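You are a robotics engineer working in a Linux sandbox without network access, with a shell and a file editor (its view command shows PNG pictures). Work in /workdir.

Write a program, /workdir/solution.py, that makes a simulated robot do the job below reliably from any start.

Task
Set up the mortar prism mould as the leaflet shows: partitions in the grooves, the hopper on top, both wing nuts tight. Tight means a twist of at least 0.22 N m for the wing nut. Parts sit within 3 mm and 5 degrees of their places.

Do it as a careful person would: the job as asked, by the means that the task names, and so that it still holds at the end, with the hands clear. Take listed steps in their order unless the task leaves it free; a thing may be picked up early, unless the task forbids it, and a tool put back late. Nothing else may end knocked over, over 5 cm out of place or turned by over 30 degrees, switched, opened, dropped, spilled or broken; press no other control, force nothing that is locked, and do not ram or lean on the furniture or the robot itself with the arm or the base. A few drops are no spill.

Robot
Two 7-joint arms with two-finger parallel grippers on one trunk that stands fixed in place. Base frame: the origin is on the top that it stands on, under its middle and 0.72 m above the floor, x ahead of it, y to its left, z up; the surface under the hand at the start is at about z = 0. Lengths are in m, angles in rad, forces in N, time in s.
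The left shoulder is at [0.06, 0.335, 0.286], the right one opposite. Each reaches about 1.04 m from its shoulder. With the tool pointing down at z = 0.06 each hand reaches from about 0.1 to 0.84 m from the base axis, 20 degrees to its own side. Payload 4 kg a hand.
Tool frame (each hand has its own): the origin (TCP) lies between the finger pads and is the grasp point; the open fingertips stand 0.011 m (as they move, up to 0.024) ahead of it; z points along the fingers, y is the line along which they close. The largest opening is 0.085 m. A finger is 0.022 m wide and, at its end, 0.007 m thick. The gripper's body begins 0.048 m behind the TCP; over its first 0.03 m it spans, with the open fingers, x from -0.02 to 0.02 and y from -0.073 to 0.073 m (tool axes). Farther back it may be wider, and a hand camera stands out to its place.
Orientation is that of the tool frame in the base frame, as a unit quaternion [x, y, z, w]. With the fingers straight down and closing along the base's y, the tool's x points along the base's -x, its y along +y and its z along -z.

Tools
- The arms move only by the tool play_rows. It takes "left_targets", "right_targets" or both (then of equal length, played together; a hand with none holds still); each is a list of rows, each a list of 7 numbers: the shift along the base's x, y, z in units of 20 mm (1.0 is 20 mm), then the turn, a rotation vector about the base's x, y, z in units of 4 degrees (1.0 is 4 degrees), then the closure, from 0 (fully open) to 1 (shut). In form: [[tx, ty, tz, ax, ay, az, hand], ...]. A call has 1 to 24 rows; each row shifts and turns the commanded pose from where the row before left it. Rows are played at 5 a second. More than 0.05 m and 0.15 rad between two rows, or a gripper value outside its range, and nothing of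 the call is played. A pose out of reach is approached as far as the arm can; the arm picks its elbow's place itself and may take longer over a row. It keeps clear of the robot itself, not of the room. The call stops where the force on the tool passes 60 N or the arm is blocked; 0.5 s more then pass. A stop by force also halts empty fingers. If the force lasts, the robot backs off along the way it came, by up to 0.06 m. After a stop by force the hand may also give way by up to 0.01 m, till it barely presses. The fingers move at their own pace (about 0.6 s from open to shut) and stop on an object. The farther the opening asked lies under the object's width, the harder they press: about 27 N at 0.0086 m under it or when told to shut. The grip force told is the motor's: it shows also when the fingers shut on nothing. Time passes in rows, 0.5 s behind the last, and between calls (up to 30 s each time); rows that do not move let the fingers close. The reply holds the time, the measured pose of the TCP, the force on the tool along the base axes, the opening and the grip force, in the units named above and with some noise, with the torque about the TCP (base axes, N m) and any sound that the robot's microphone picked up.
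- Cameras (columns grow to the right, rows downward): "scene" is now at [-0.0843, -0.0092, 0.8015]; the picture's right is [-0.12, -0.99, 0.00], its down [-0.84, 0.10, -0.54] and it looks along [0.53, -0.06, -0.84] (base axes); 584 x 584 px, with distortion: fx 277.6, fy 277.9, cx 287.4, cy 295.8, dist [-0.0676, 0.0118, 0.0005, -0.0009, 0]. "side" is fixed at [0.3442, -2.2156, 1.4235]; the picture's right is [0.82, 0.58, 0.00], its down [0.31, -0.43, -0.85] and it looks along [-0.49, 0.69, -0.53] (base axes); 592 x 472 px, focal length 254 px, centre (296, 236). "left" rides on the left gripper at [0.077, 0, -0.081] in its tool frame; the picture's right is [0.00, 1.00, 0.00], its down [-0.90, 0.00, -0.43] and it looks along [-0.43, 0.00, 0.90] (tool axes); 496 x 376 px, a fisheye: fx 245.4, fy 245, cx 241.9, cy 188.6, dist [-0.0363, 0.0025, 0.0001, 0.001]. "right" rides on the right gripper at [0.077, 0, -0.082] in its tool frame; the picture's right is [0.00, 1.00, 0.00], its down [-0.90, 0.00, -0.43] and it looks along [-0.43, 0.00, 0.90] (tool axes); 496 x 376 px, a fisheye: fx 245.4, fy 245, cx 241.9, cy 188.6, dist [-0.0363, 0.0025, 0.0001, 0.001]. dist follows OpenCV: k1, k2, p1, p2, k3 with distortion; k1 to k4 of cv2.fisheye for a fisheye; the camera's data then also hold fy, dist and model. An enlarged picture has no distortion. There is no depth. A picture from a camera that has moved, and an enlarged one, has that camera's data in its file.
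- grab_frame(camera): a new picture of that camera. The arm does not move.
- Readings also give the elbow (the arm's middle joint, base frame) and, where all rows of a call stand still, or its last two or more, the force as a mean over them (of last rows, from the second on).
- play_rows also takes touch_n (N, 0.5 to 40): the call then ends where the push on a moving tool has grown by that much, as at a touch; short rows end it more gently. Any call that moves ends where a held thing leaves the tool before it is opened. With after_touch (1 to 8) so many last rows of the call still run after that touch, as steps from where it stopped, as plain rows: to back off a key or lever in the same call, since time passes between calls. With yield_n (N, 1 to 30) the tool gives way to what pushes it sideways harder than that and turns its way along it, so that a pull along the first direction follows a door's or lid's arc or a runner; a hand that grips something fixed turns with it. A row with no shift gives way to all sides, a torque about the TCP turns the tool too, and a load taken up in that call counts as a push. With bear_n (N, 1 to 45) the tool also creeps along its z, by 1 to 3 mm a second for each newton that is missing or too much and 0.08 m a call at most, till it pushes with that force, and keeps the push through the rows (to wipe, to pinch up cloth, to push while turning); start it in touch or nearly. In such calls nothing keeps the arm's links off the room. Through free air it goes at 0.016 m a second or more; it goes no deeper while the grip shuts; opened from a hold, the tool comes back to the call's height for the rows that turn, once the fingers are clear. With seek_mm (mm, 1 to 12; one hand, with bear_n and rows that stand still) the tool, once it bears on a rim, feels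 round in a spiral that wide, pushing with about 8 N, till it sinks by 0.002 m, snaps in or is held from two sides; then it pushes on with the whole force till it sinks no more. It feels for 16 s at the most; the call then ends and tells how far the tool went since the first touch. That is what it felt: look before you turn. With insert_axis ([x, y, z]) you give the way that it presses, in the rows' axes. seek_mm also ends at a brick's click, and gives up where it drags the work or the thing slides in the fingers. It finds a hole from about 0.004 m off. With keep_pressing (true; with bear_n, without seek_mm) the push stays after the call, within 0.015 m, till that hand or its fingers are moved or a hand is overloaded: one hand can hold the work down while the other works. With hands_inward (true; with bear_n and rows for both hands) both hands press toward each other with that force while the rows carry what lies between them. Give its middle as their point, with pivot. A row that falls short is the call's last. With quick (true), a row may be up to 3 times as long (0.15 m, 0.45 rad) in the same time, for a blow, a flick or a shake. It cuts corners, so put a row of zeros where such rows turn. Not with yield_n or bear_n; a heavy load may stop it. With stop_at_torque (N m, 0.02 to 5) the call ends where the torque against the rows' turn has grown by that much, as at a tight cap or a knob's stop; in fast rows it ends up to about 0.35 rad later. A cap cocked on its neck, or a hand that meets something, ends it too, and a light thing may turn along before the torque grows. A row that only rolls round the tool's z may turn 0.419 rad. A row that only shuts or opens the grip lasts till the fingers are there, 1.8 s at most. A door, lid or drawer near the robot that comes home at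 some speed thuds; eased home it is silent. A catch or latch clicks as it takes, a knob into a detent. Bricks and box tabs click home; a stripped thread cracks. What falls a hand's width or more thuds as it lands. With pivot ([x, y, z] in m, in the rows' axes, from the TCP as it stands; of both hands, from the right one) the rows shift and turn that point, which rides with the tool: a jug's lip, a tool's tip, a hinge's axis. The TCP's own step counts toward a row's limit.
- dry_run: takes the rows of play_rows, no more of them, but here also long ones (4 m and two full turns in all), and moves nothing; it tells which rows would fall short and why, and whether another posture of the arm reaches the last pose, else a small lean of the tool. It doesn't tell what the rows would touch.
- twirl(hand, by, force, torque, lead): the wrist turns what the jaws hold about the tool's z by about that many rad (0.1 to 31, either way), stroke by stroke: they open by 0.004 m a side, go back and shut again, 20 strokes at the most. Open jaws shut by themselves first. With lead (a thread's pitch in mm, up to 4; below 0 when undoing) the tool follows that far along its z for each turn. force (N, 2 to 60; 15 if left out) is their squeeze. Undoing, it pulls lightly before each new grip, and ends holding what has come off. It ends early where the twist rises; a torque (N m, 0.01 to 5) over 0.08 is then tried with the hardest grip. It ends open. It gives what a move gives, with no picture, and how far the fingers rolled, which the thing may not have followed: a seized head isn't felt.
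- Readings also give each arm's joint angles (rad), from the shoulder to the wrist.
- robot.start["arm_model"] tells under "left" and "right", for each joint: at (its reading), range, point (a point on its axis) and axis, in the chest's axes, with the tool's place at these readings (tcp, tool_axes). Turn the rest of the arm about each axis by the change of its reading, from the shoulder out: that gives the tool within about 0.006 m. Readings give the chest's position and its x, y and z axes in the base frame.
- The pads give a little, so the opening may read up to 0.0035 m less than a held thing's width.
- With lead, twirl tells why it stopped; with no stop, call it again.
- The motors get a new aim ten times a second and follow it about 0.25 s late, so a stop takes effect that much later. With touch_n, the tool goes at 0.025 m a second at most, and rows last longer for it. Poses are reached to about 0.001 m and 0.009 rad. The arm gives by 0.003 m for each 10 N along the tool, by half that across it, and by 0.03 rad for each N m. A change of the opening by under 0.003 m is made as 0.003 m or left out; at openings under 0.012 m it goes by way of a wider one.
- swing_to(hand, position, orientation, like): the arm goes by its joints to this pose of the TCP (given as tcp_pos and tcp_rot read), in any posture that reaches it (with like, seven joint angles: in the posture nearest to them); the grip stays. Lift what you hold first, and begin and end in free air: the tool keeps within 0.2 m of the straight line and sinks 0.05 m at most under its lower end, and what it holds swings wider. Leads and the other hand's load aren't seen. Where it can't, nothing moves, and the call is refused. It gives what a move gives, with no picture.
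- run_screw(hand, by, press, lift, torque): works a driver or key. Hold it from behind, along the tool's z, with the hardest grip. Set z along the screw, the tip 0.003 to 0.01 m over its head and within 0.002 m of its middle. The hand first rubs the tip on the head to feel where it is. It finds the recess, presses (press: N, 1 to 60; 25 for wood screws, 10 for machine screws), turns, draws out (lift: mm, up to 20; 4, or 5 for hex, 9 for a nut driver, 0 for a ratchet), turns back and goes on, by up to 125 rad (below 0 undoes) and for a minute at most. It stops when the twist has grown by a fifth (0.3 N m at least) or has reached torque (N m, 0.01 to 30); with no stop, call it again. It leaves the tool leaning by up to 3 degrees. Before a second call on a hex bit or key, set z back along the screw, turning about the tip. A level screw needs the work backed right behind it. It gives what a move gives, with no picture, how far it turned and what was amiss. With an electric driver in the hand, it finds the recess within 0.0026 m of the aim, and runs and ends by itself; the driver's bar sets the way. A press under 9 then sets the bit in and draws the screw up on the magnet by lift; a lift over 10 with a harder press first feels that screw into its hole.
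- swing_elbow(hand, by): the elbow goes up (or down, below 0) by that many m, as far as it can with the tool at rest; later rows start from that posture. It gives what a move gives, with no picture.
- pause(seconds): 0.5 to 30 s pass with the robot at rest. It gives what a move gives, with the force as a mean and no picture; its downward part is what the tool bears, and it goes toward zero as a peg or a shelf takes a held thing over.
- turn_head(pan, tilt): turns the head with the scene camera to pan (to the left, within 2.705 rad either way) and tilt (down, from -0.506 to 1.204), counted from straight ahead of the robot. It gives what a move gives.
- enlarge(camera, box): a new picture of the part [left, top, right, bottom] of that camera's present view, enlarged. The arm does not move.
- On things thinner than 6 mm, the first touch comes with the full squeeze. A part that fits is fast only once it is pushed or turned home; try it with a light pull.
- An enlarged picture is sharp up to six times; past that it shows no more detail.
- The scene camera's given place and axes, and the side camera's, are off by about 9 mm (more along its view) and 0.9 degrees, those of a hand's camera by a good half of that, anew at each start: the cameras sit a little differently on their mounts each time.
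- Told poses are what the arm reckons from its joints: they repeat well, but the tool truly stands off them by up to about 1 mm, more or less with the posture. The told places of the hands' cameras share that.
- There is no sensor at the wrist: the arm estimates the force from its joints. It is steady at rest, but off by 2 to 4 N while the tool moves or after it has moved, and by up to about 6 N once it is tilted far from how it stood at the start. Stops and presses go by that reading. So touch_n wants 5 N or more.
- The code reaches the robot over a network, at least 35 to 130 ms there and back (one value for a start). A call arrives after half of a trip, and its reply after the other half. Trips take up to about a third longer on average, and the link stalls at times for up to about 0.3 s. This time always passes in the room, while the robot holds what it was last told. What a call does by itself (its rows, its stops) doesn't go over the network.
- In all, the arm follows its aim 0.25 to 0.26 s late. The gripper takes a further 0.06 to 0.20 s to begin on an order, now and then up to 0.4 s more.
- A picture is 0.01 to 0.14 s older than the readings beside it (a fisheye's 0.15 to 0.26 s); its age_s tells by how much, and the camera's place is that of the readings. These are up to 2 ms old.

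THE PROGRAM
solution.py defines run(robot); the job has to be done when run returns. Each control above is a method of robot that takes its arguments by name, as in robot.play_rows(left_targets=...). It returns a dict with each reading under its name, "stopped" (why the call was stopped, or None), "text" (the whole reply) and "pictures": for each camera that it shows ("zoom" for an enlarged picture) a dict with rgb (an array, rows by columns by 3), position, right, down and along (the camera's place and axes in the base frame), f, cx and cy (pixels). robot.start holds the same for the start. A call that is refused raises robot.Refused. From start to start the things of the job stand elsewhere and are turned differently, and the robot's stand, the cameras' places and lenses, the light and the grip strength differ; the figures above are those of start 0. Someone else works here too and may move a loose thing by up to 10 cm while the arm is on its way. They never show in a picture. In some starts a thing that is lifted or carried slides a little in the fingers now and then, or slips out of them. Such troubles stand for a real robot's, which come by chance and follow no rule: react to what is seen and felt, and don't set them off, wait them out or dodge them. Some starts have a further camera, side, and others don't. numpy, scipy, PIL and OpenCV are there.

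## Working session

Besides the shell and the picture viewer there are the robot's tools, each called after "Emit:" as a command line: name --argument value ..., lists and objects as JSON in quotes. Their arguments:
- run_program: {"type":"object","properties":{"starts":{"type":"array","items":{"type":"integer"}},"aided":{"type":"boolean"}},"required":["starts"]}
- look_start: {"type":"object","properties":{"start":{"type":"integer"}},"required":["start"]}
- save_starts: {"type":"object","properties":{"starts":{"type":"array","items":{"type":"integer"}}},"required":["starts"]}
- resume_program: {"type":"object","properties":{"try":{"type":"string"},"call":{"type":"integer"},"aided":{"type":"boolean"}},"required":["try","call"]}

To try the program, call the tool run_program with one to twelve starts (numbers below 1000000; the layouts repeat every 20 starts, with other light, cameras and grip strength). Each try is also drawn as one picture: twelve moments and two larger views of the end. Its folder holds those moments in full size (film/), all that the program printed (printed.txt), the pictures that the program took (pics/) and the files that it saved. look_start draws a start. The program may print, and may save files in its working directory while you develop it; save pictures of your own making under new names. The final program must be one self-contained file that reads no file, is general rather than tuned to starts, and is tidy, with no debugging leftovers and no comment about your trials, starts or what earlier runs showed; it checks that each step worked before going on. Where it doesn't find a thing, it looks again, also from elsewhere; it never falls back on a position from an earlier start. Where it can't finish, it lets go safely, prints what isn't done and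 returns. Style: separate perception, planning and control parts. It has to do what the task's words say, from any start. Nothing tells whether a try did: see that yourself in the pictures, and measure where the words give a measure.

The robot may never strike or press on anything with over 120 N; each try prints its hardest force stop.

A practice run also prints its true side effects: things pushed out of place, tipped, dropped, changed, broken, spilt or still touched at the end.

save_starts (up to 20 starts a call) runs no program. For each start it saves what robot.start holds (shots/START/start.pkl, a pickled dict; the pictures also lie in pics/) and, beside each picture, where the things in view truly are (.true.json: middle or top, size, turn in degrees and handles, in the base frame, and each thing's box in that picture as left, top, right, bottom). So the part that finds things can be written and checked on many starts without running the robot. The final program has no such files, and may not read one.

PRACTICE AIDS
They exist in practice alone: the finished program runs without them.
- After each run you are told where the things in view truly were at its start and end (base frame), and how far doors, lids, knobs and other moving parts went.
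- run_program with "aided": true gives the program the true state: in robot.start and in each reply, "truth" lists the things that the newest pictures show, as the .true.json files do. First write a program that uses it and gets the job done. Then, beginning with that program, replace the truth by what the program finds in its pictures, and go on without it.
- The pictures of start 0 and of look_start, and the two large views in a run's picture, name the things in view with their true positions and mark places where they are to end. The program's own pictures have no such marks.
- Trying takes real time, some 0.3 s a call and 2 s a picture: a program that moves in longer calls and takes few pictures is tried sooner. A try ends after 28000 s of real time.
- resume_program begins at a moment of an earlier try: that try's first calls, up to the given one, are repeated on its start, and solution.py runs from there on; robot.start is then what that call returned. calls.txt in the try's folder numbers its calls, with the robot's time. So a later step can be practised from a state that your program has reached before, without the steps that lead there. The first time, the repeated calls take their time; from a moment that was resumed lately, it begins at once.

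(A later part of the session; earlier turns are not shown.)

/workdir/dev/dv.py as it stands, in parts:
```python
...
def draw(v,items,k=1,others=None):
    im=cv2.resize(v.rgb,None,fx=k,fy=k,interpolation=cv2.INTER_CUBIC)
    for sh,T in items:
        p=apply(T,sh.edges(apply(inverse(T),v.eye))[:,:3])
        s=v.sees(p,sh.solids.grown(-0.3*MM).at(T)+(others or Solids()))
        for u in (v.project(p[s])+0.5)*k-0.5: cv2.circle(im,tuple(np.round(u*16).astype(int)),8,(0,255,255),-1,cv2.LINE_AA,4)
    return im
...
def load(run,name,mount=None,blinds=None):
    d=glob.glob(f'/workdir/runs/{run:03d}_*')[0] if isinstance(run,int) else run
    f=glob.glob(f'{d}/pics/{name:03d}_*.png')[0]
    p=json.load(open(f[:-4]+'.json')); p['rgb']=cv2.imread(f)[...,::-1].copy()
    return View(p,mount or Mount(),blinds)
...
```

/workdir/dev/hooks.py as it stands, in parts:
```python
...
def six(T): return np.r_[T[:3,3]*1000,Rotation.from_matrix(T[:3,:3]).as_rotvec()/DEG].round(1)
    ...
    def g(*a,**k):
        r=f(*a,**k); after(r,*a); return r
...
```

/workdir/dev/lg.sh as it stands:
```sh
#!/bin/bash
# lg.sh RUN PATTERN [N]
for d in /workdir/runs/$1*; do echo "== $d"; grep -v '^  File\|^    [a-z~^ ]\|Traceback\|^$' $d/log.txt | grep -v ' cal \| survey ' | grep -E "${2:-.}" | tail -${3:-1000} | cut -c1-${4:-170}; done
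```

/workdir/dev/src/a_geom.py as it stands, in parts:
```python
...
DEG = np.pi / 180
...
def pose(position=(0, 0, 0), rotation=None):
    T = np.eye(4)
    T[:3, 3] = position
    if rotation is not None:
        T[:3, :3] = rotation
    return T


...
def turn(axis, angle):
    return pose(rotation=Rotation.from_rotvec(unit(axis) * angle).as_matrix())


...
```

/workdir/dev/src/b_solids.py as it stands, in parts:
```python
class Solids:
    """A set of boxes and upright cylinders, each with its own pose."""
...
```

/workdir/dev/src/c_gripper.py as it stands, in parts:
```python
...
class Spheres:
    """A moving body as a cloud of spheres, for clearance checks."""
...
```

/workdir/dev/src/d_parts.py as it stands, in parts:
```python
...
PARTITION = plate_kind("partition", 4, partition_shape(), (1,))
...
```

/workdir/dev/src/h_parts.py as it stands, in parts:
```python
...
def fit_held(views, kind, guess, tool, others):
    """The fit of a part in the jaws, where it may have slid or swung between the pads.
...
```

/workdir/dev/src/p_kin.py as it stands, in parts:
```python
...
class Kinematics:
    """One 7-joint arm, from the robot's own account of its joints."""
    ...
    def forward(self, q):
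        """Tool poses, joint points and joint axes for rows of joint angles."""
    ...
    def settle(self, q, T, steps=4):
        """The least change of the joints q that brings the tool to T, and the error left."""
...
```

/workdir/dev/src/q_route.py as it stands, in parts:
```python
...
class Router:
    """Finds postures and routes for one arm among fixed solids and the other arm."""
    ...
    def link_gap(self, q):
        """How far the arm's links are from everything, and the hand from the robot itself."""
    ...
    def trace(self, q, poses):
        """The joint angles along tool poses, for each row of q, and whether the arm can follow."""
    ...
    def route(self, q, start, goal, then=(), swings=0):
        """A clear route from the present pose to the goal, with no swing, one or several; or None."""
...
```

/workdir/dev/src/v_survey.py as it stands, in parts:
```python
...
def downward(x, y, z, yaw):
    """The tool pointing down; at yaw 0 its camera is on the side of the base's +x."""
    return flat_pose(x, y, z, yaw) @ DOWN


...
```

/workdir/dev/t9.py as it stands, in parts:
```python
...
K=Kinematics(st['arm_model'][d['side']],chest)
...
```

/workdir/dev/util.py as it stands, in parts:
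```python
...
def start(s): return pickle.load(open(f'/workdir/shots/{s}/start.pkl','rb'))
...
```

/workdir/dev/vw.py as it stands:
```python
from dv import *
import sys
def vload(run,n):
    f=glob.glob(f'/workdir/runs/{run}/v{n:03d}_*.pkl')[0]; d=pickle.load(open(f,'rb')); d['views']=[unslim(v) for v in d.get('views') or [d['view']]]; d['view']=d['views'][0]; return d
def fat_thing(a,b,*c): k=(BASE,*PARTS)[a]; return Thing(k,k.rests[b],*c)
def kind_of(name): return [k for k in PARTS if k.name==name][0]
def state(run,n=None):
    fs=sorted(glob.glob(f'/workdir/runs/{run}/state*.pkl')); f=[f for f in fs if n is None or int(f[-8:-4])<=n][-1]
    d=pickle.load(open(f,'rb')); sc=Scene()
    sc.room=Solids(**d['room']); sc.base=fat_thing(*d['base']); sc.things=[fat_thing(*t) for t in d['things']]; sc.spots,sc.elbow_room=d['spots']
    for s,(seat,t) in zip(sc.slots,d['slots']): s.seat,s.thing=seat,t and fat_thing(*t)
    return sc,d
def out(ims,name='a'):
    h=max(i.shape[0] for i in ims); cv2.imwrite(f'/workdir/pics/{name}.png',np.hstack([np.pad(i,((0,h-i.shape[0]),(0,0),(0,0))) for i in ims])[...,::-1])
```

Emit:
run_program --starts '[12,8,2,13]' --aided true

```text
start 12: the program ran to its end; ended at 1066 s after 633 calls; force stops 0; side effects: none; picture: runs/039_start12/film.png
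truly, at the start (base frame, m): partition plate middle [0.338, 0.418, 0.025], turned 0.0 degrees; partition plate middle [0.332, 0.495, 0.02], turned -163.0 degrees; partition plate middle [0.446, 0.358, 0.02], turned -87.0 degrees; partition plate middle [0.338, 0.286, 0.025], turned 0.0 degrees; grooved end plate middle [0.338, 0.242, 0.025], turned -90.0 degrees; grooved end plate middle [0.338, 0.198, 0.025], turned -90.0 degrees; filling hopper middle [0.308, -0.31, 0.014], turned 2.0 degrees; clamp sleeve middle [0.488, 0.353, 0.013], turned 130.0 degrees; clamp sleeve middle [0.47, -0.034, 0.013], turned 93.0 degrees; wing nut middle [0.491, -0.247, 0.009], turned 81.0 degrees; wing nut middle [0.5, 0.132, 0.009], turned 141.0 degrees; leaflet middle [0.647, 0.058, 0.133], turned -90.0 degrees
truly, at the end (base frame, m): partition plate middle [0.259, 0.007, 0.032], turned -90.0 degrees; partition plate middle [0.409, 0.008, 0.032], turned 90.0 degrees; partition plate middle [0.359, 0.007, 0.032], turned -90.0 degrees; partition plate middle [0.309, 0.007, 0.032], turned -90.0 degrees; grooved end plate middle [0.333, -0.08, 0.032], turned -90.0 degrees; grooved end plate middle [0.334, 0.095, 0.032], turned 90.0 degrees; filling hopper middle [0.334, 0.008, 0.066], turned 90.0 degrees; clamp sleeve middle [0.333, 0.137, 0.071], turned 101.0 degrees; clamp sleeve middle [0.334, -0.12, 0.071], turned 93.0 degrees; wing nut middle [0.491, -0.247, 0.009], turned 81.0 degrees; wing nut middle [0.5, 0.132, 0.009], turned 141.0 degrees; steel roller middle [0.295, -0.455, 0.021], turned -90.0 degrees; steel roller middle [0.295, -0.517, 0.021], turned -90.0 degrees; steel roller middle [0.451, -0.455, 0.021], turned -90.0 degrees; steel roller middle [0.295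, -0.579, 0.021], turned -90.0 degrees; steel roller middle [0.451, -0.517, 0.021], turned -90.0 degrees

start 8: the program ran to its end; ended at 887 s after 529 calls; force stops 0; side effects: none; picture: runs/039_start8/film.png
truly, at the start (base frame, m): partition plate middle [0.381, 0.374, 0.02], turned 152.0 degrees; partition plate middle [0.337, 0.293, 0.025], turned 1.0 degrees; partition plate middle [0.338, 0.23, 0.025], turned 0.0 degrees; partition plate middle [0.338, 0.186, 0.025], turned 0.0 degrees; grooved end plate middle [0.338, 0.142, 0.025], turned -90.0 degrees; grooved end plate middle [0.338, 0.098, 0.025], turned -90.0 degrees; filling hopper middle [0.38, -0.373, 0.014], turned 5.0 degrees; clamp sleeve middle [0.448, -0.081, 0.013], turned -98.0 degrees; clamp sleeve middle [0.49, 0.18, 0.013], turned -31.0 degrees; wing nut middle [0.503, 0.003, 0.009], turned 148.0 degrees; wing nut middle [0.46, -0.234, 0.009], turned -20.0 degrees; leaflet middle [0.647, -0.042, 0.133], turned -90.0 degrees; steel roller middle [0.451, -0.555, 0.021], turned -90.0 degrees
truly, at the end (base frame, m): partition plate middle [0.339, 0.072, 0.016], turned -180.0 degrees; partition plate middle [0.258, -0.092, 0.032], turned -90.0 degrees; partition plate middle [0.307, -0.092, 0.032], turned -90.0 degrees; partition plate middle [0.357, -0.093, 0.032], turned -90.0 degrees; grooved end plate middle [0.332, -0.005, 0.032], turned 90.0 degrees; grooved end plate middle [0.333, -0.179, 0.032], turned -90.0 degrees; filling hopper middle [0.38, -0.373, 0.014], turned 5.0 degrees; clamp sleeve middle [0.448, -0.081, 0.013], turned -98.0 degrees; clamp sleeve middle [0.49, 0.18, 0.013], turned -31.0 degrees; wing nut middle [0.503, 0.003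, 0.009], turned 148.0 degrees; wing nut middle [0.46, -0.234, 0.009], turned -20.0 degrees; steel roller middle [0.295, -0.555, 0.021], turned -90.0 degrees; steel roller middle [0.295, -0.617, 0.021], turned -90.0 degrees; steel roller middle [0.451, -0.555, 0.021], turned -90.0 degrees; steel roller middle [0.295, -0.679, 0.021], turned -90.0 degrees; steel roller middle [0.451, -0.617, 0.021], turned -90.0 degrees

start 2: the program ran to its end; ended at 567 s after 402 calls; force stops 0; side effects: none; picture: runs/039_start2/film.png
truly, at the start (base frame, m): partition plate middle [0.39, 0.392, 0.02], turned 168.0 degrees; partition plate middle [0.518, 0.228, 0.02], turned -91.0 degrees; partition plate middle [0.338, 0.23, 0.025], turned 0.0 degrees; partition plate middle [0.338, 0.186, 0.025], turned 0.0 degrees; grooved end plate middle [0.338, 0.142, 0.025], turned -90.0 degrees; grooved end plate middle [0.338, 0.098, 0.025], turned -90.0 degrees; filling hopper middle [0.352, -0.32, 0.014], turned -3.0 degrees; clamp sleeve middle [0.446, -0.208, 0.013], turned 89.0 degrees; clamp sleeve middle [0.45, -0.09, 0.013], turned 137.0 degrees; wing nut middle [0.462, 0.064, 0.009], turned -98.0 degrees; wing nut middle [0.452, -0.025, 0.009], turned -73.0 degrees; leaflet middle [0.644, -0.101, 0.133], turned -89.0 degrees
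truly, at the end (base frame, m): partition plate middle [0.316, 0.061, 0.02], turned 16.0 degrees; partition plate middle [0.358, -0.093, 0.032], turned -90.0 degrees; partition plate middle [0.258, -0.092, 0.032], turned -90.0 degrees; partition plate middle [0.309, -0.092, 0.032], turned -90.0 degrees; grooved end plate middle [0.334, -0.005, 0.032], turned 90.0 degrees; grooved end plate middle [0.332, -0.179, 0.032], turned -91.0 degrees; filling hopper middle [0.352, -0.32, 0.014], turned -3.0 degrees; clamp sleeve middle [0.446, -0.208, 0.013], turned 89.0 degrees; clamp sleeve middle [0.45, -0.09, 0.013], turned 137.0 degrees; wing nut middle [0.462, 0.064, 0.009], turned -98.0 degrees; wing nut middle [0.452, -0.025, 0.009], turned -73.0 degrees; steel roller middle [0.295, -0.555, 0.021], turned -90.0 degrees; steel roller middle [0.295, -0.617, 0.021], turned -90.0 degrees; steel roller middle [0.451, -0.555, 0.021], turned -90.0 degrees; steel roller middle [0.295, -0.679, 0.021], turned -90.0 degrees; steel roller middle [0.451, -0.617, 0.021], turned -90.0 degrees

start 13: the program ran to its end; ended at 956 s after 457 calls; force stops 0; side effects: none; picture: runs/039_start13/film.png
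truly, at the start (base frame, m): partition plate middle [0.338, 0.318, 0.025], turned 0.0 degrees; partition plate middle [0.418, 0.357, 0.02], turned 171.0 degrees; partition plate middle [0.338, 0.23, 0.025], turned 0.0 degrees; partition plate middle [0.338, 0.186, 0.025], turned 0.0 degrees; grooved end plate middle [0.481, 0.206, 0.02], turned -166.0 degrees; grooved end plate middle [0.338, 0.098, 0.025], turned -90.0 degrees; filling hopper middle [0.426, -0.358, 0.014], turned -3.0 degrees; clamp sleeve middle [0.487, -0.169, 0.013], turned 112.0 degrees; clamp sleeve middle [0.458, -0.243, 0.013], turned 45.0 degrees; wing nut middle [0.459, -0.049, 0.009], turned -174.0 degrees; wing nut middle [0.457, -0.103, 0.009], turned -84.0 degrees; leaflet middle [0.642, -0.01, 0.133], turned -88.0 degrees; steel roller middle [0.451, -0.555, 0.021], turned -90.0 degrees
truly, at the end (base frame, m): partition plate middle [0.338, 0.318, 0.025], turned 0.0 degrees; partition plate middle [0.418, 0.357, 0.02], turned 171.0 degrees; partition plate middle [0.338, 0.23, 0.025], turned 0.0 degrees; partition plate middle [0.338, 0.186, 0.025], turned 0.0 degrees; grooved end plate middle [0.385, 0.062, 0.019], turned 89.0 degrees; grooved end plate middle [0.334, -0.18, 0.032], turned -90.0 degrees; filling hopper middle [0.426, -0.358, 0.014], turned -3.0 degrees; clamp sleeve middle [0.487, -0.169, 0.013], turned 112.0 degrees; clamp sleeve middle [0.458, -0.243, 0.013], turned 45.0 degrees; wing nut middle [0.459, -0.049, 0.009], turned -174.0 degrees; wing nut middle [0.457, -0.103, 0.009], turned -84.0 degrees; steel roller middle [0.295, -0.555, 0.021], turned -90.0 degrees; steel roller middle [0.451, -0.555, 0.021], turned -90.0 degrees; steel roller middle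 [0.295, -0.617, 0.021], turned -90.0 degrees; steel roller middle [0.451, -0.617, 0.021], turned -90.0 degrees; steel roller middle [0.295, -0.679, 0.021], turned -90.0 degrees
```

```bash
cd /workdir/dev; ./lg.sh 039 'SETBACK|PLAN|!|Error|Setback|END|misfit' 45 200
```

```text
== /workdir/runs/039_start12
  62 p19 108s PLAN left slot pitch-35 roll-0 bite20 open30 c2.5
  82 p22 132s   misfit end plate [-0.2938 -0.5595 -0.326 ] 0.1
  89 p23 146s PLAN right slot pitch35 roll0 bite20 open30 c3.6
 110 p26 175s   misfit end plate [-0.4115  0.588  -0.3177] 0.2
 117 p27 189s PLAN left slot pitch0 roll0 bite20 open26 c1.0
 141 p33 220s   misfit partition [-0.3769 -1.3573  1.1047] 1.1
 145 p34 227s PLAN left slot pitch0 roll0 bite20 open26 c1.1
 169 p40 257s   misfit partition [-0.2265 -1.3075  0.1844] 0.8
 173 p41 263s PLAN left slot pitch0 roll3 bite20 open26 c1.5
 197 p47 292s   misfit partition [-0.2746 -0.5458  0.3625] 0.4
 201 p48 299s PLAN left slot pitch0 roll-17 bite20 open32 c2.2
 225 p54 330s   misfit partition [-0.2126 -0.0892  0.3118] 0.5
 231 p55 338s PLAN right slot pitch-12 roll-0 bite18 open72 c1.5
 251 p58 364s   misfit hopper [-0.0925  0.4844  0.0401] 0.4
 257 p59 375s PLAN left slot pitch0 roll-0 bite16 open38 c1.1
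 273 p61 398s   ! play_rows the left tool went since the first touch: [-0.003, 0.002, -0.0362] stopped in row 2 (left hand): it sank and bears again, or is held from two sides; the commanded pose is n
 279 p62 404s   misfit sleeve [-2.1894  1.5673 -0.7363] 0.1
 279 p62 404s SETBACK Setback('the sleeve does not sit right')
 283 p63 407s SETBACK Lost('the sleeve is not where it was seen')
 328 p76 487s PLAN right slot pitch0 roll-0 bite16 open38 c1.2
 348 p79 510s   misfit sleeve [-0.0438 -0.0753 -0.0204] 0.1
 348 p79 510s SETBACK Lost('no part can be taken')
 388 p91 579s SETBACK Lost('no part can be taken')
 428 p103 659s SETBACK Lost('no part can be taken')
 473 p116 741s SETBACK Lost('the sleeve is not where it was seen')
 515 p128 811s SETBACK Lost('no part can be taken')
 555 p140 888s SETBACK Lost('no part can be taken')
 595 p152 957s SETBACK Lost('no part can be taken')
 633 p163 1066s   ! play_rows the left upper arm leant on something, up to 49 N hardest press of base, trunk or arm so far: 43 N stops so far: 1 stopped in row 22 (left hand): the arm was blocked (upp
<run_path>.Setback: the left arm was stopped: stopped in row 22 (left hand): the arm was blocked (upper arm on something outside); the commanded pose is now the measured one
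== /workdir/runs/039_start13
  61 p19 88s PLAN right slot pitch-35 roll0 bite20 open30 c2.6
  81 p22 112s   misfit end plate [-0.2074 -0.6143 -0.3382] 0.2
  87 p23 123s PLAN left slot pitch-35 roll0 bite20 open30 c2.9
  96 p23 139s   ! swing_to stopped (left hand): the held thing left the tool; the commanded pose is now the measured one
  96 p23 139s SETBACK Lost('the end plate slipped out of the jaws')
 138 p35 212s SETBACK Lost('no part can be taken')
 180 p47 309s SETBACK Lost('no part can be taken')
 220 p59 386s SETBACK Lost('no part can be taken')
 258 p71 451s SETBACK Lost('no part can be taken')
 297 p83 587s SETBACK Lost('no part can be taken')
 334 p95 684s SETBACK Lost('no part can be taken')
 374 p107 763s SETBACK Lost('no part can be taken')
 416 p119 868s SETBACK Lost('no part can be taken')
<run_path>.Setback: too many setbacks
== /workdir/runs/039_start2
  64 p19 105s PLAN right slot pitch-35 roll-0 bite20 open30 c2.6
  84 p22 128s   misfit end plate [-0.4161  0.2497 -0.4026] 0.4
  90 p23 138s PLAN left slot pitch-35 roll-0 bite20 open30 c2.9
 111 p26 167s   misfit end plate [ 1.2721 -0.3188 -1.0708] 0.4
 116 p27 177s PLAN left slot pitch0 roll1 bite20 open26 c1.2
 140 p33 207s   misfit partition [-0.3844 -0.7148  0.6065] 0.7
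 144 p34 213s PLAN left slot pitch0 roll-0 bite20 open26 c1.4
 168 p40 244s   misfit partition [ 0.1209 -0.2611  0.0204] 0.5
 172 p41 248s PLAN left slot pitch0 roll3 bite20 open26 c1.8
 196 p47 277s   misfit partition [-1.0784 -0.5219 -0.1473] 0.5
 200 p48 283s PLAN left slot pitch0 roll-19 bite20 open32 c2.4
 334 p100 437s SETBACK Setback('the partition does not go in')
 334 p100 437s SETBACK Lost('no part can be taken')
 377 p112 514s SETBACK Lost('no part can be taken')
 402 p119 567s   ! play_rows heard: thud stopped in row 5 (left hand): the held thing left the tool; the commanded pose is now the measured one
== /workdir/runs/039_start8
  61 p19 97s PLAN right slot pitch-35 roll0 bite20 open30 c2.6
  81 p22 122s   misfit end plate [-0.4914 -0.3739 -0.2719] 0.2
  87 p23 132s PLAN left slot pitch-35 roll-0 bite20 open30 c2.9
 109 p26 161s   misfit end plate [ 0.1174  0.523  -0.6128] 0.3
 114 p27 172s PLAN left slot pitch0 roll1 bite20 open26 c1.1
 138 p33 203s   misfit partition [-0.4687  0.0312 -0.2319] 0.3
 142 p34 209s PLAN left slot pitch0 roll-0 bite20 open26 c1.3
 166 p40 240s   misfit partition [-0.8635 -0.1985  0.0119] 0.4
 170 p41 246s PLAN left slot pitch0 roll-0 bite20 open26 c1.4
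 194 p47 278s   misfit partition [-1.2711 -1.1292  0.2017] 0.6
 198 p48 284s PLAN left slot pitch-12 roll-0 bite20 open26 c1.8
 329 p100 430s SETBACK Setback('the partition does not go in')
 329 p100 430s SETBACK Lost('no part can be taken')
 372 p112 512s SETBACK Lost('no part can be taken')
 414 p124 611s SETBACK Lost('no part can be taken')
 453 p136 693s SETBACK Lost('no part can be taken')
 494 p148 778s SETBACK Lost('no part can be taken')
 529 p157 887s   ! play_rows heard: thud stopped in row 15 (left hand): the held thing left the tool; the commanded pose is now the measured one
```

```bash
cd /workdir/dev; for s in 2 8; do sed -n '/^ 19[68] p4[78]/,/^ 26/p' ../runs/039_start$s/log.txt | cut -c1-200 | head -48; done; grep -n "upper arm" ../runs/039_start12/log.txt | cut -c1-600; tail -3 ../runs/039_start12/calls.txt | cut -c1-400
```

```text
 196 p47 277s   mould [1.3 0.2 0.4 0.1 0.  0.1] 
 196 p47 277s   misfit partition [-1.0784 -0.5219 -0.1473] 0.5
 196 p47 277s ----
 200 p48 283s  see partition upright (0.3883 0.3921 0.0194) -11 s0.80 was [-0.9  0.4  2.4 -0.1 -0.   0.1]
 200 p48 283s PLAN left slot pitch0 roll-19 bite20 open32 c2.4
 205 p48 290s   grasp w=0.0099
 211 p50 297s   held [ 0.9 -0.7  0.1  0.1 -0.   0.4] 0.79 252
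 215 p52 299s   held [-0.1 -0.3  0.   0.1  0.   0.1] 0.79 248
 215 p52 299s   mould [ 1.3  0.3  1.   0.1  0.2 -0.2] 
 216 p52 300s    aim [ 0.4  0.1  0.3 -0.1 -0.1  0.3]
 217 p52 305s    felt [-0.1 -1.5 -5.9 -0.2  0.3  0.2] [-4.4 -1.1 -0.5] [0.31, -0.21, 0.23]
 218 p53 305s      truth [([0.408, -0.092, 0.066], 89.0, 4)] [ 0.4072 -0.0924  0.0668]
 219 p53 307s   lowered 17.3 [-0.1 -0.1 17.9 -0.7  0.2  0.3] [-2.7 -0.5 -5.3]
 223 p55 310s   held [ 1.4  0.4 -2.   0.1  0.  -0.1] 0.72 247
 227 p57 312s   held [ 0.1  0.3 -3.   0.   0.   0. ] 0.8 228
 227 p57 312s   mould [ 1.5 -0.3  0.8  0.1  0.3 -0.4] 
 228 p57 314s    aim [ 0.6 -0.6  0.1 -0.1 -0.4  0.1]
 229 p57 318s    felt [-0.3  0.3 -6.7 -0.2  0.   0.1] [ 0.5 -1.5 -3.4] [0.0, 0.03, -0.11]
 230 p58 318s      truth [([0.41, -0.091, 0.07], 89.0, 10)] [ 0.4091 -0.0931  0.0658]
 231 p58 321s   lowered 15.5 [ 0.8  2.3 16.  -0.3  0.4 -0.3] [-0.7  0.9 -3.8]
 235 p60 324s   held [-0.2 -0.5 -1.6 -0.   0.  -0.1] 0.75 247
 239 p62 326s   held [-0.4 -0.2 -0.9 -0.   0.   0.1] 0.75 247
 239 p62 326s   mould [ 1.3 -0.2  1.   0.1  0.2 -0.4] 
 240 p62 327s    aim [-0.3  0.9  0.6  0.3  0.   0.1]
 241 p62 332s    felt [ 0.2 -0.8 -7.7 -0.2  0.   0.1] [-0.2  0.4 -4.6] [0.05, 0.0, -0.03]
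 242 p63 332s      truth [([0.409, -0.093, 0.072], 89.0, 14)] [ 0.4077 -0.0942  0.065 ]
 243 p63 334s   lowered 12.6 [ 0.7  1.  13.3 -0.5  0.5 -0.3] [-1.5 -0.9 -4.5]
 247 p65 337s   held [ 0.2  0.6 -1.3  0.3  0.   0. ] 0.75 173
 251 p67 340s   held [ 0.2 -0.5 -1.8 -0.2  0.   0. ] 0.75 250
 251 p67 340s   mould [ 1.  -0.4  0.8  0.   0.2 -0.4] 
 252 p67 341s    aim [-0.2  0.3 -0.6  0.3  0.   0.1]
 253 p67 346s    felt [ 0.2  0.7 -7.1  0.3  0.   0.1] [-0.2 -0.1 -5.3] [-0.06, 0.1, -0.02]
 254 p68 346s      truth [([0.41, -0.091, 0.075], 89.0, 14)] [ 0.409  -0.093   0.0655]
 255 p68 348s   lowered 14.3 [-1.   1.5 14.9  0.1  0.  -0.3] [-0.7 -1.  -3.9]
 259 p70 351s   held [-0.   0.3 -0.4  0.2  0.  -0.1] 0.76 176
 263 p72 353s   held [-0.2 -0.2  1.1 -0.3  0.  -0. ] 0.75 248
 198 p48 284s  see partition upright (0.3805 0.3736 0.0202) -28 s0.88 was [ 0.1 -0.5  6.1  1.4 -0.1  0.1]
 198 p48 284s PLAN left slot pitch-12 roll-0 bite20 open26 c1.8
 203 p48 291s   grasp w=0.0100
 209 p50 298s   held [ 1.8 -0.7 -3.6  0.2 -0.   0.2] 0.75 213
 213 p52 301s   held [1.6 0.4 1.  1.3 0.  0.1] 0.72 286
 213 p52 301s   mould [ 0.9  0.3  0.4 -0.   0.   0. ] 
 214 p52 302s    aim [-0.1 -0.7  0.7 -0.1  0.3  0.3]
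 215 p52 307s    felt [ 0.6  0.1 -6.4 -0.1  0.1 -0.2] [-0.7 -2.   0.5] [0.38, -0.03, 0.2]
 216 p53 307s      truth [([0.408, -0.089, 0.062], 89.0, 7)] [ 0.4076 -0.0934  0.066 ]
 217 p53 309s   lowered 23.0 [-0.4  0.8 23.4 -0.2  0.2 -0.1] [-1.  -0.7  1.8]
 221 p55 312s   held [ 0.7 -0.2  0.8 -0.5  0.  -0.3] 0.6 285
 225 p57 314s   held [ 0.   1.  -0.5 -0.1  0.   1.1] 0.64 218
 225 p57 314s   mould [ 1.2  0.3  0.5 -0.  -0.  -0.2] 
 226 p57 316s    aim [ 0.3  0.1 -0.6  0.   0.   0.1]
 227 p57 321s    felt [-0.3  0.8 -6.9  0.   0.   0.2] [-1.8 -0.3 -2. ] [-0.11, -0.11, 0.15]
 228 p58 321s      truth [([0.408, -0.087, 0.057], 88.0, 14)] [ 0.4085 -0.0929  0.0656]
 229 p58 322s   lowered 28.5 [-0.5  2.1 29.1  0.1  0.2 -0.1] [-1.1  1.3 -1.7]
 233 p60 325s   held [ 0.9 -0.2  0.5  0.2  0.   0.1] 0.56 217
 237 p62 328s   held [ 0.4  0.7  3.5  0.8 -0.   0.1] 0.63 218
 237 p62 328s   mould [ 1.1  0.1  0.6 -0.  -0.  -0.2] 
 238 p62 329s    aim [ 0.4 -0.   0.8 -0.  -0.3 -0.2]
 239 p62 334s    felt [-0.  -0.1 -8.   0.1  0.1 -0.2] [-1.1  0.   0. ] [-0.22, 0.11, 0.19]
 240 p63 334s      truth [([0.406, -0.087, 0.052], 88.0, 15)] [ 0.4076 -0.094   0.0646]
 241 p63 336s   lowered 32.0 [ 0.6  0.9 32.5  0.1  0.2 -0.4] [-1.  -0.1 -1.7]
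 245 p65 338s   held [ 0.7  0.4  2.1 -0.  -0.  -0.1] 0.55 207
 249 p67 341s   held [ 0.5  0.5  3.2  1.3 -0.   0.1] 0.64 208
 249 p67 341s   mould [ 1.2  0.1  0.5  0.  -0.  -0.2] 
 250 p67 342s    aim [ 0.1  0.6 -0.5  0.  -0.2  0.4]
 251 p67 347s    felt [ 0.5 -0.1 -2.6  0.  -0.1 -0.2] [-1.   2.   9.1] [-0.25, -0.2, 0.11]
 252 p68 347s      truth [([0.406, -0.084, 0.052], 87.0, 15)] [ 0.4078 -0.0932  0.0699]
 253 p68 349s   lowered 37.4 [-0.4  0.9 37.9 -0.3  0.  -0.5] [-1.6  2.   0.7]
 257 p70 351s   held [ 2.1  0.9  1.8  0.9 -0.1 -0.1] 0.57 200
 261 p72 354s   held [-0.3  0.7  2.4  0.9  0.   0.7] 0.56 197
142: 633 p163 1066s   ! play_rows the left upper arm leant on something, up to 49 N hardest press of base, trunk or arm so far: 43 N stops so far: 1 stopped in row 22 (left hand): the arm was blocked (upper arm on something outside); the commanded pose is now the measured one
193:<run_path>.Setback: the left arm was stopped: stopped in row 22 (left hand): the arm was blocked (upper arm on something outside); the commanded pose is now the measured one
631 1055.3 s play_rows
632 1055.5 s grab_frame
633 1066.2 s play_rows
```

View /workdir/runs/039_start13/film.png

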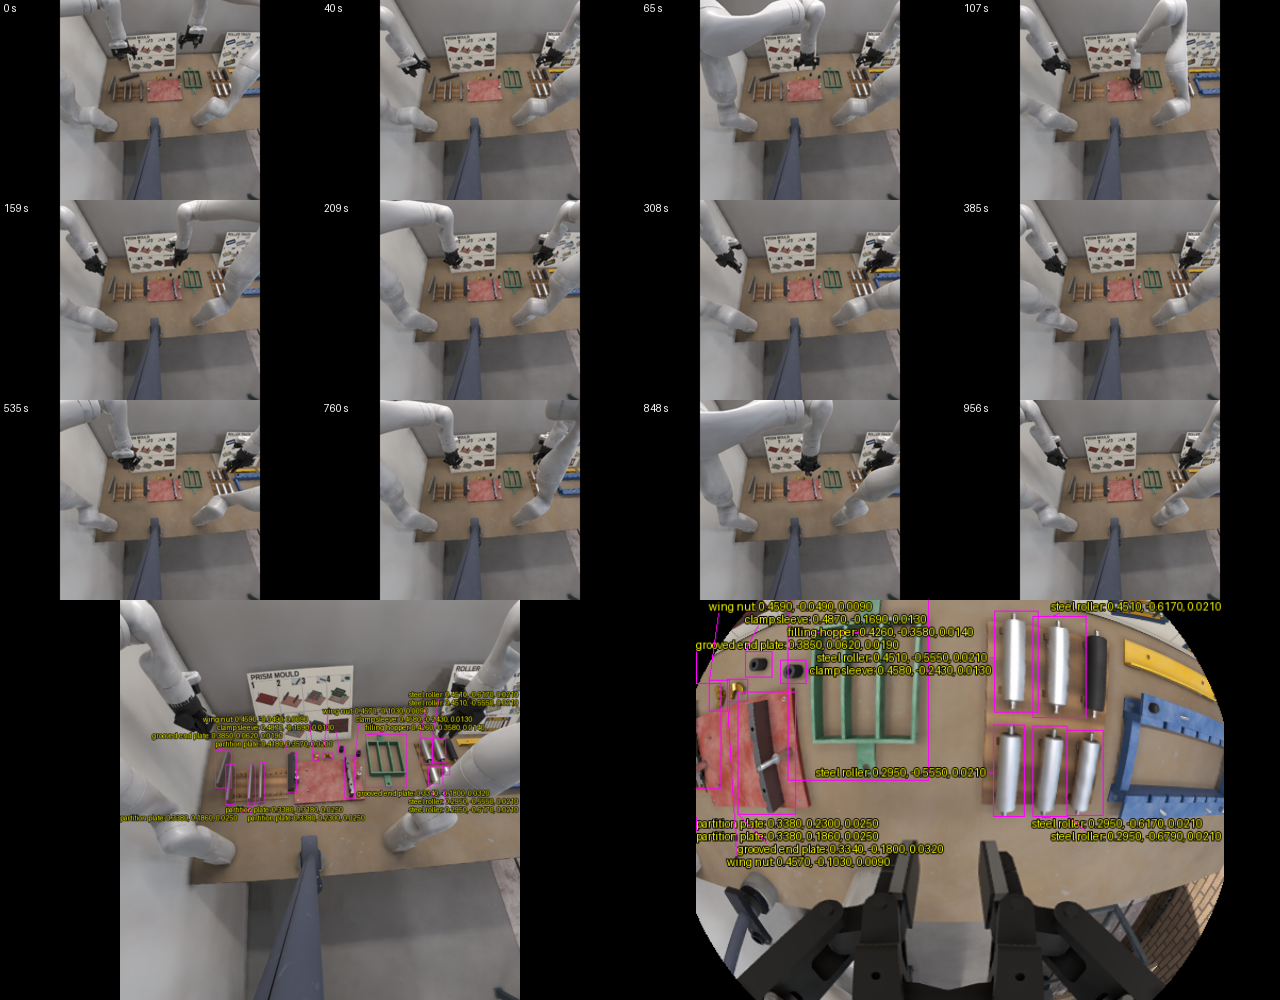

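```bash
cd /workdir/dev; cat dv.py | head -60; cat > /tmp/x.py <<'EOF'
from vw import *
ims=[]
for run,ns in (('039_start8',(50,52)),('039_start2',(52,))):
  for n in ns:
    d=vload(run,n); o=Solids(**d['others'])
    f=fit_held(d['views'],PARTITION,d['guess'],d['tool'],o)
    for v in d['views']: ims.append(cv2.resize(draw(v,[(PARTITION.shape,f.pose)]) if 0 else v.rgb,(520,520)))
cv2.imwrite('/workdir/pics/a.png',np.vstack([np.hstack(ims[0::2]),np.hstack(ims[1::2])])[...,::-1])
EOF
export OMP_NUM_THREADS=1; python3 - < /tmp/x.py
```

```text
import glob,pickle,json,time
exec(''.join(open(f).read() for f in sorted(glob.glob('/workdir/dev/src/[a-y]_*.py'))))
from util import start,truth,save,grid
np.set_printoptions(precision=4,suppress=True,linewidth=170)
def ortho(v,T,x0,x1,y0,y1,z=0,res=0.0005,gridstep=None):
    xs=np.arange(x0,x1,res); ys=np.arange(y1,y0,-res)
    P=np.stack(np.broadcast_arrays(xs[None,:],ys[:,None],z),-1)
    im=sample(v.rgb,v.project(apply(T,P))).copy()
    if gridstep:
        for x in np.arange(np.ceil(x0/gridstep),x1/gridstep)*gridstep:
            for y in np.arange(np.ceil(y0/gridstep),y1/gridstep)*gridstep:
                cv2.circle(im,(round((x-x0)/res),round((y1-y)/res)),1 if abs(x)>1e-6 and abs(y)>1e-6 else 2,(0,255,255),-1)
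    return im
def draw(v,items,k=1,others=None):
    im=cv2.resize(v.rgb,None,fx=k,fy=k,interpolation=cv2.INTER_CUBIC)
    for sh,T in items:
        p=apply(T,sh.edges(apply(inverse(T),v.eye))[:,:3])
        s=v.sees(p,sh.solids.grown(-0.3*MM).at(T)+(others or Solids()))
        for u in (v.project(p[s])+0.5)*k-0.5: cv2.circle(im,tuple(np.round(u*16).astype(int)),8,(0,255,255),-1,cv2.LINE_AA,4)
    return im
def six(T): return np.r_[T[:3,3]*1000,Rotation.from_matrix(T[:3,:3]).as_rotvec()/DEG].round(2)
def load(run,name,mount=None,blinds=None):
    d=glob.glob(f'/workdir/runs/{run:03d}_*')[0] if isinstance(run,int) else run
    f=glob.glob(f'{d}/pics/{name:03d}_*.png')[0]
    p=json.load(open(f[:-4]+'.json')); p['rgb']=cv2.imread(f)[...,::-1].copy()
    return View(p,mount or Mount(),blinds)
def unslim(d,mounts={}):
    v=View.__new__(View); v.rgb=d['rgb']; v.height,v.width=v.rgb.shape[:2]; v.told=d['told']
    v.mount=mounts.setdefault((d['mount'],d['error'].tobytes()),Mount()); v.mount.error=d['error']
    v.blinds=Solids(*d['blinds']); v.arms=Spheres(*d['arms']); v.f=d['f']; v.centre=d['centre']; v.model=d['model']; v.dist=d['dist']
    v.smooth=cv2.GaussianBlur(v.rgb.astype(np.float32),(0,0),0.7); v.tone=np.log(v.smooth+25); return v
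def survey(s):
    d=pickle.load(open(sorted(glob.glob(f'/workdir/runs/*_start{s}/survey.pkl'))[-1],'rb'))
    d['views']=[unslim(v) for v in d['views']]; return d
```

View /workdir/pics/a.png

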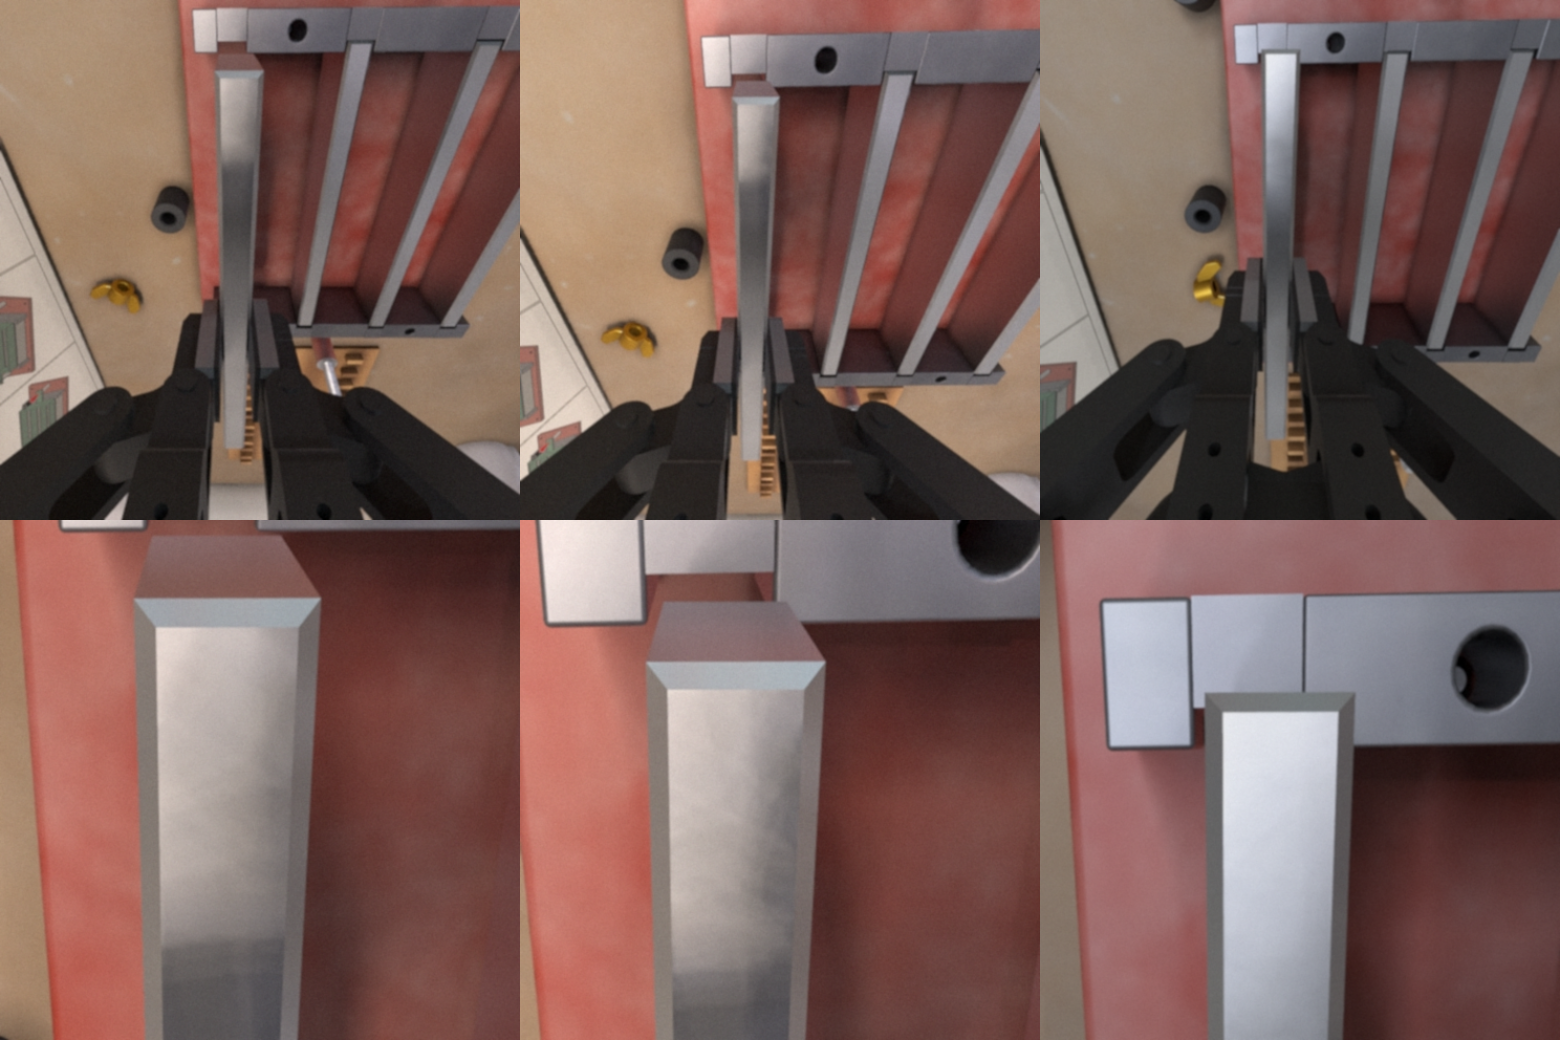

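```bash
cd /workdir/dev; cat > /tmp/x.py <<'EOF'
from vw import *
for run,ns in (('039_start8',(30,32,37,39,44,50,52,55,57,60)),('039_start2',(30,32,37,39,44,50,52,55,57,60,62,65))):
  for n in ns:
    try: d=vload(run,n)
    except: continue
    if 'tool' not in d: continue
    o=Solids(**d['others']); g=d['guess']; res=[]
    for a in (-14,-10,-7,-5,-3,-1.5,0,1.5,3,5,7,10,14):
        f=fit_held(d['views'],PARTITION,g@turn(Y,a*DEG),d['tool'],o); res.append(f.support)
    print(run,n,np.round(res,2))
EOF
export OMP_NUM_THREADS=1; time python3 - < /tmp/x.py
```

```text
039_start8 50 [0.61 0.57 0.57 0.59 0.65 0.74 0.75 0.72 0.69 0.66 0.66 0.69 0.57]
039_start8 52 [0.54 0.55 0.57 0.61 0.71 0.74 0.72 0.74 0.64 0.65 0.62 0.67 0.63]
039_start8 55 [0.56 0.49 0.56 0.57 0.52 0.6  0.6  0.59 0.65 0.69 0.7  0.68 0.69]
039_start8 57 [0.56 0.58 0.53 0.57 0.57 0.66 0.64 0.59 0.63 0.73 0.81 0.73 0.78]
039_start8 60 [0.51 0.56 0.59 0.59 0.62 0.58 0.56 0.6  0.66 0.72 0.75 0.71 0.78]
039_start2 50 [0.57 0.63 0.67 0.66 0.73 0.84 0.79 0.83 0.79 0.73 0.74 0.69 0.66]
039_start2 52 [0.62 0.66 0.65 0.63 0.72 0.79 0.79 0.82 0.77 0.76 0.77 0.7  0.68]
039_start2 55 [0.6  0.63 0.67 0.59 0.71 0.67 0.72 0.72 0.75 0.81 0.92 0.87 0.86]
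039_start2 57 [0.61 0.69 0.7  0.69 0.77 0.76 0.8  0.8  0.81 0.82 0.82 0.91 0.9 ]
039_start2 60 [0.67 0.66 0.7  0.69 0.73 0.73 0.75 0.76 0.77 0.81 0.81 0.83 0.88]
039_start2 62 [0.67 0.6  0.65 0.7  0.69 0.67 0.75 0.76 0.78 0.79 0.79 0.83 0.88]
039_start2 65 [0.61 0.68 0.69 0.68 0.74 0.7  0.75 0.76 0.78 0.78 0.79 0.82 0.88]
real	0m20.635s
user	0m20.437s
sys	0m0.066s
```

```bash
cd /workdir/dev; ls ../runs/039_start12/ ../runs/039_start12/film | tr '\n' ' ' | cut -c1-300; ls ../runs/039_start12/film; grep "swing" ../runs/039_start12/log.txt | cut -c1-150 | tail -30; nproc; python3 - <<'EOF'
import cv2,glob,numpy as np
f=sorted(glob.glob('/workdir/runs/039_start12/film/*'))
im=cv2.imread('/workdir/runs/039_start12/film.png'); cv2.imwrite('/workdir/pics/a.png',im[400:])
EOF
```

```text
../runs/039_start12/: calls.txt film film.png go0633.pkl log.txt pics printed.txt solution.py state0058.pkl state0082.pkl state0110.pkl state0141.pkl state0169.pkl state0197.pkl state0225.pkl state0251.pkl state0279.pkl state0324.pkl state0348.pkl state0388.pkl state0428.pkl state0469.pkl state0515.
00_0s.png
01_37s.png
02_86s.png
03_136s.png
04_189s.png
05_264s.png
06_380s.png
07_527s.png
08_691s.png
09_810s.png
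10_951s.png
11_1066s.png
  87 p22 145s   swing 1 right [0.2925 0.1976 0.1012] [ 1.2  0.9 -0.4  1.5  1.1  1.1  1. ]
 398 p94 616s   swing 1 right [0.3332 0.0071 0.2802] [ 1.4  0.4  0.7  1.6 -0.3  1.3 -0.6]
 624 p160 1029s   swing 1 left [0.2737 0.0074 0.3199] [ 1.7  0.2  0.9  1.6 -0.2  1.4  2.4]
 627 p161 1052s   swing 1 left [0.2732 0.0073 0.3198] [ 1.7  0.2  0.9  1.6 -0.2  1.4 -0.8]
2
```

View /workdir/pics/a.png

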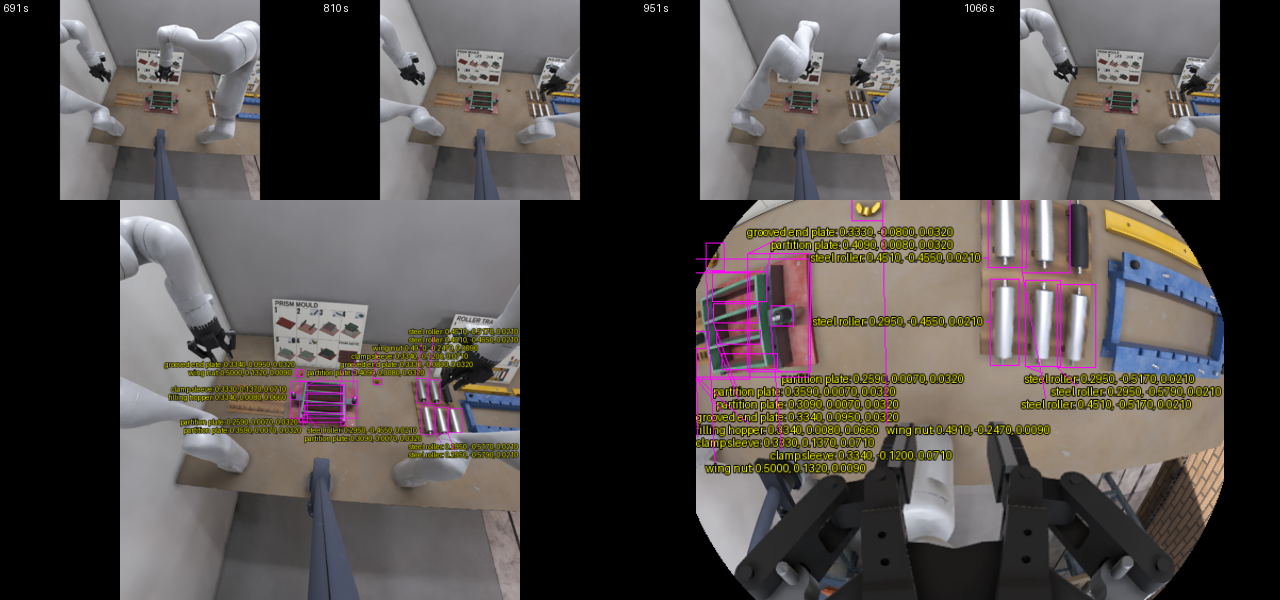

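```bash
cd /workdir/dev; cat t9.py | head -30; cat > /tmp/x.py <<'EOF'
from vw import *
d=pickle.load(open('/workdir/runs/039_start12/go0633.pkl','rb'))
print(d['q'],six(d['pose']),six(d['goals'][0]))
st=start(12); chest=pose(st['chest position'],np.array(st['chest axes']).T); K=Kinematics(st['arm_model']['left'],chest)
print(K.limits.T)
R=Router(K,Solids(**d['solids']),Spheres(**d['other']),Spheres(**d['hand']))
print('gap now',R.link_gap(d['q'][None]), K.forward(d['q'][None])[1][0,3])
q0,e=K.settle(np.array([[1.7,0.2,0.9,1.6,-0.2,1.4,-0.8]]),downward(.2732,.0073,.3198,0)); print(q0,e,K.forward(q0)[1][0,3])
A=K.forward(q0)[0][0]
for g in d['goals'][:8]:
    r=R.route(q0[0],A,g)
    if r:
        tr,able=R.trace(q0,r.before); print(six(g),len(r)); 
        for T,q,gp in list(zip(r.before,tr[0],R.link_gap(tr[0])))[::3]: print(six(T),q.round(2),round(gp,3))
        break
EOF
export OMP_NUM_THREADS=1; time python3 - < /tmp/x.py
```

```text
from vw import *
f=glob.glob(f'/workdir/runs/{sys.argv[1]}/go*.pkl')[-1]; d=pickle.load(open(f,'rb'))
st=start(int(sys.argv[1].split('start')[1])%20)
chest = pose(st["chest position"], np.array(st["chest axes"]).T)
K=Kinematics(st['arm_model'][d['side']],chest)
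R=Router(K,Solids(**d['solids']),Spheres(**d['other']),Spheres(**d['hand']))
print(d['side'],d['q'],six(d['pose']),[six(g) for g in d['goals']],[six(g) for g in d['then']])
print('hand gaps',R.hand_gap([d['pose'],*d['goals']]),'link',R.link_gap(d['q'][None]))
for g in d['goals'][:3]:
    P=R.postures(g,d['then']); print(len(P),P[:4],R.link_gap(P[:4]) if len(P) else '')
    for k in range(3): t0=time.time(); r=R.route(d['q'],d['pose'],g,d['then'],k); print(k,r and (len(r),[(T[:3,3],q.round(1)) for T,q in r.swings]),time.time()-t0)
[ 1.307 -0.356  0.974  1.96   0.318  1.403 -0.935] [ 311.8   344.2   319.4  -172.94  -45.61   -0.54] [273.18 407.24 320.   180.     0.     0.  ]
[[-3.0543 -2.1991 -3.0543  0.0349 -3.0543 -2.042  -3.0543]
 [ 3.0543  2.1991  3.0543  2.5307  3.0543  2.042   3.0543]]
gap now [0.003] [0.0311 0.469  0.6823]
[[ 1.6866  0.2398  0.8974  1.6257 -0.1906  1.3683 -0.7648]] [0.] [0.0558 0.2251 0.6937]
[323.18 407.24 320.   180.     0.     0.  ] 15
[302.13   7.3  319.8  180.    -0.     0.  ] [ 1.6   0.29  0.91  1.58 -0.23  1.39 -0.67] 0.05
[ 360.     47.29  319.82 -180.      0.     -0.  ] [ 1.42  0.32  0.93  1.55 -0.26  1.4  -0.48] 0.05
[ 360.    167.27  319.88 -180.      0.     -0.  ] [ 1.39  0.11  1.01  1.75 -0.09  1.33 -0.37] 0.05
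[ 360.    287.26  319.94 -180.      0.     -0.  ] [ 1.29 -0.07  1.11  1.85  0.06  1.32 -0.2 ] 0.05
[ 360.    407.24  320.   -180.      0.     -0.  ] [ 1.22 -0.11  1.39  1.84  0.11  1.33  0.14] 0.05
real	0m3.442s
user	0m3.241s
sys	0m0.096s
```

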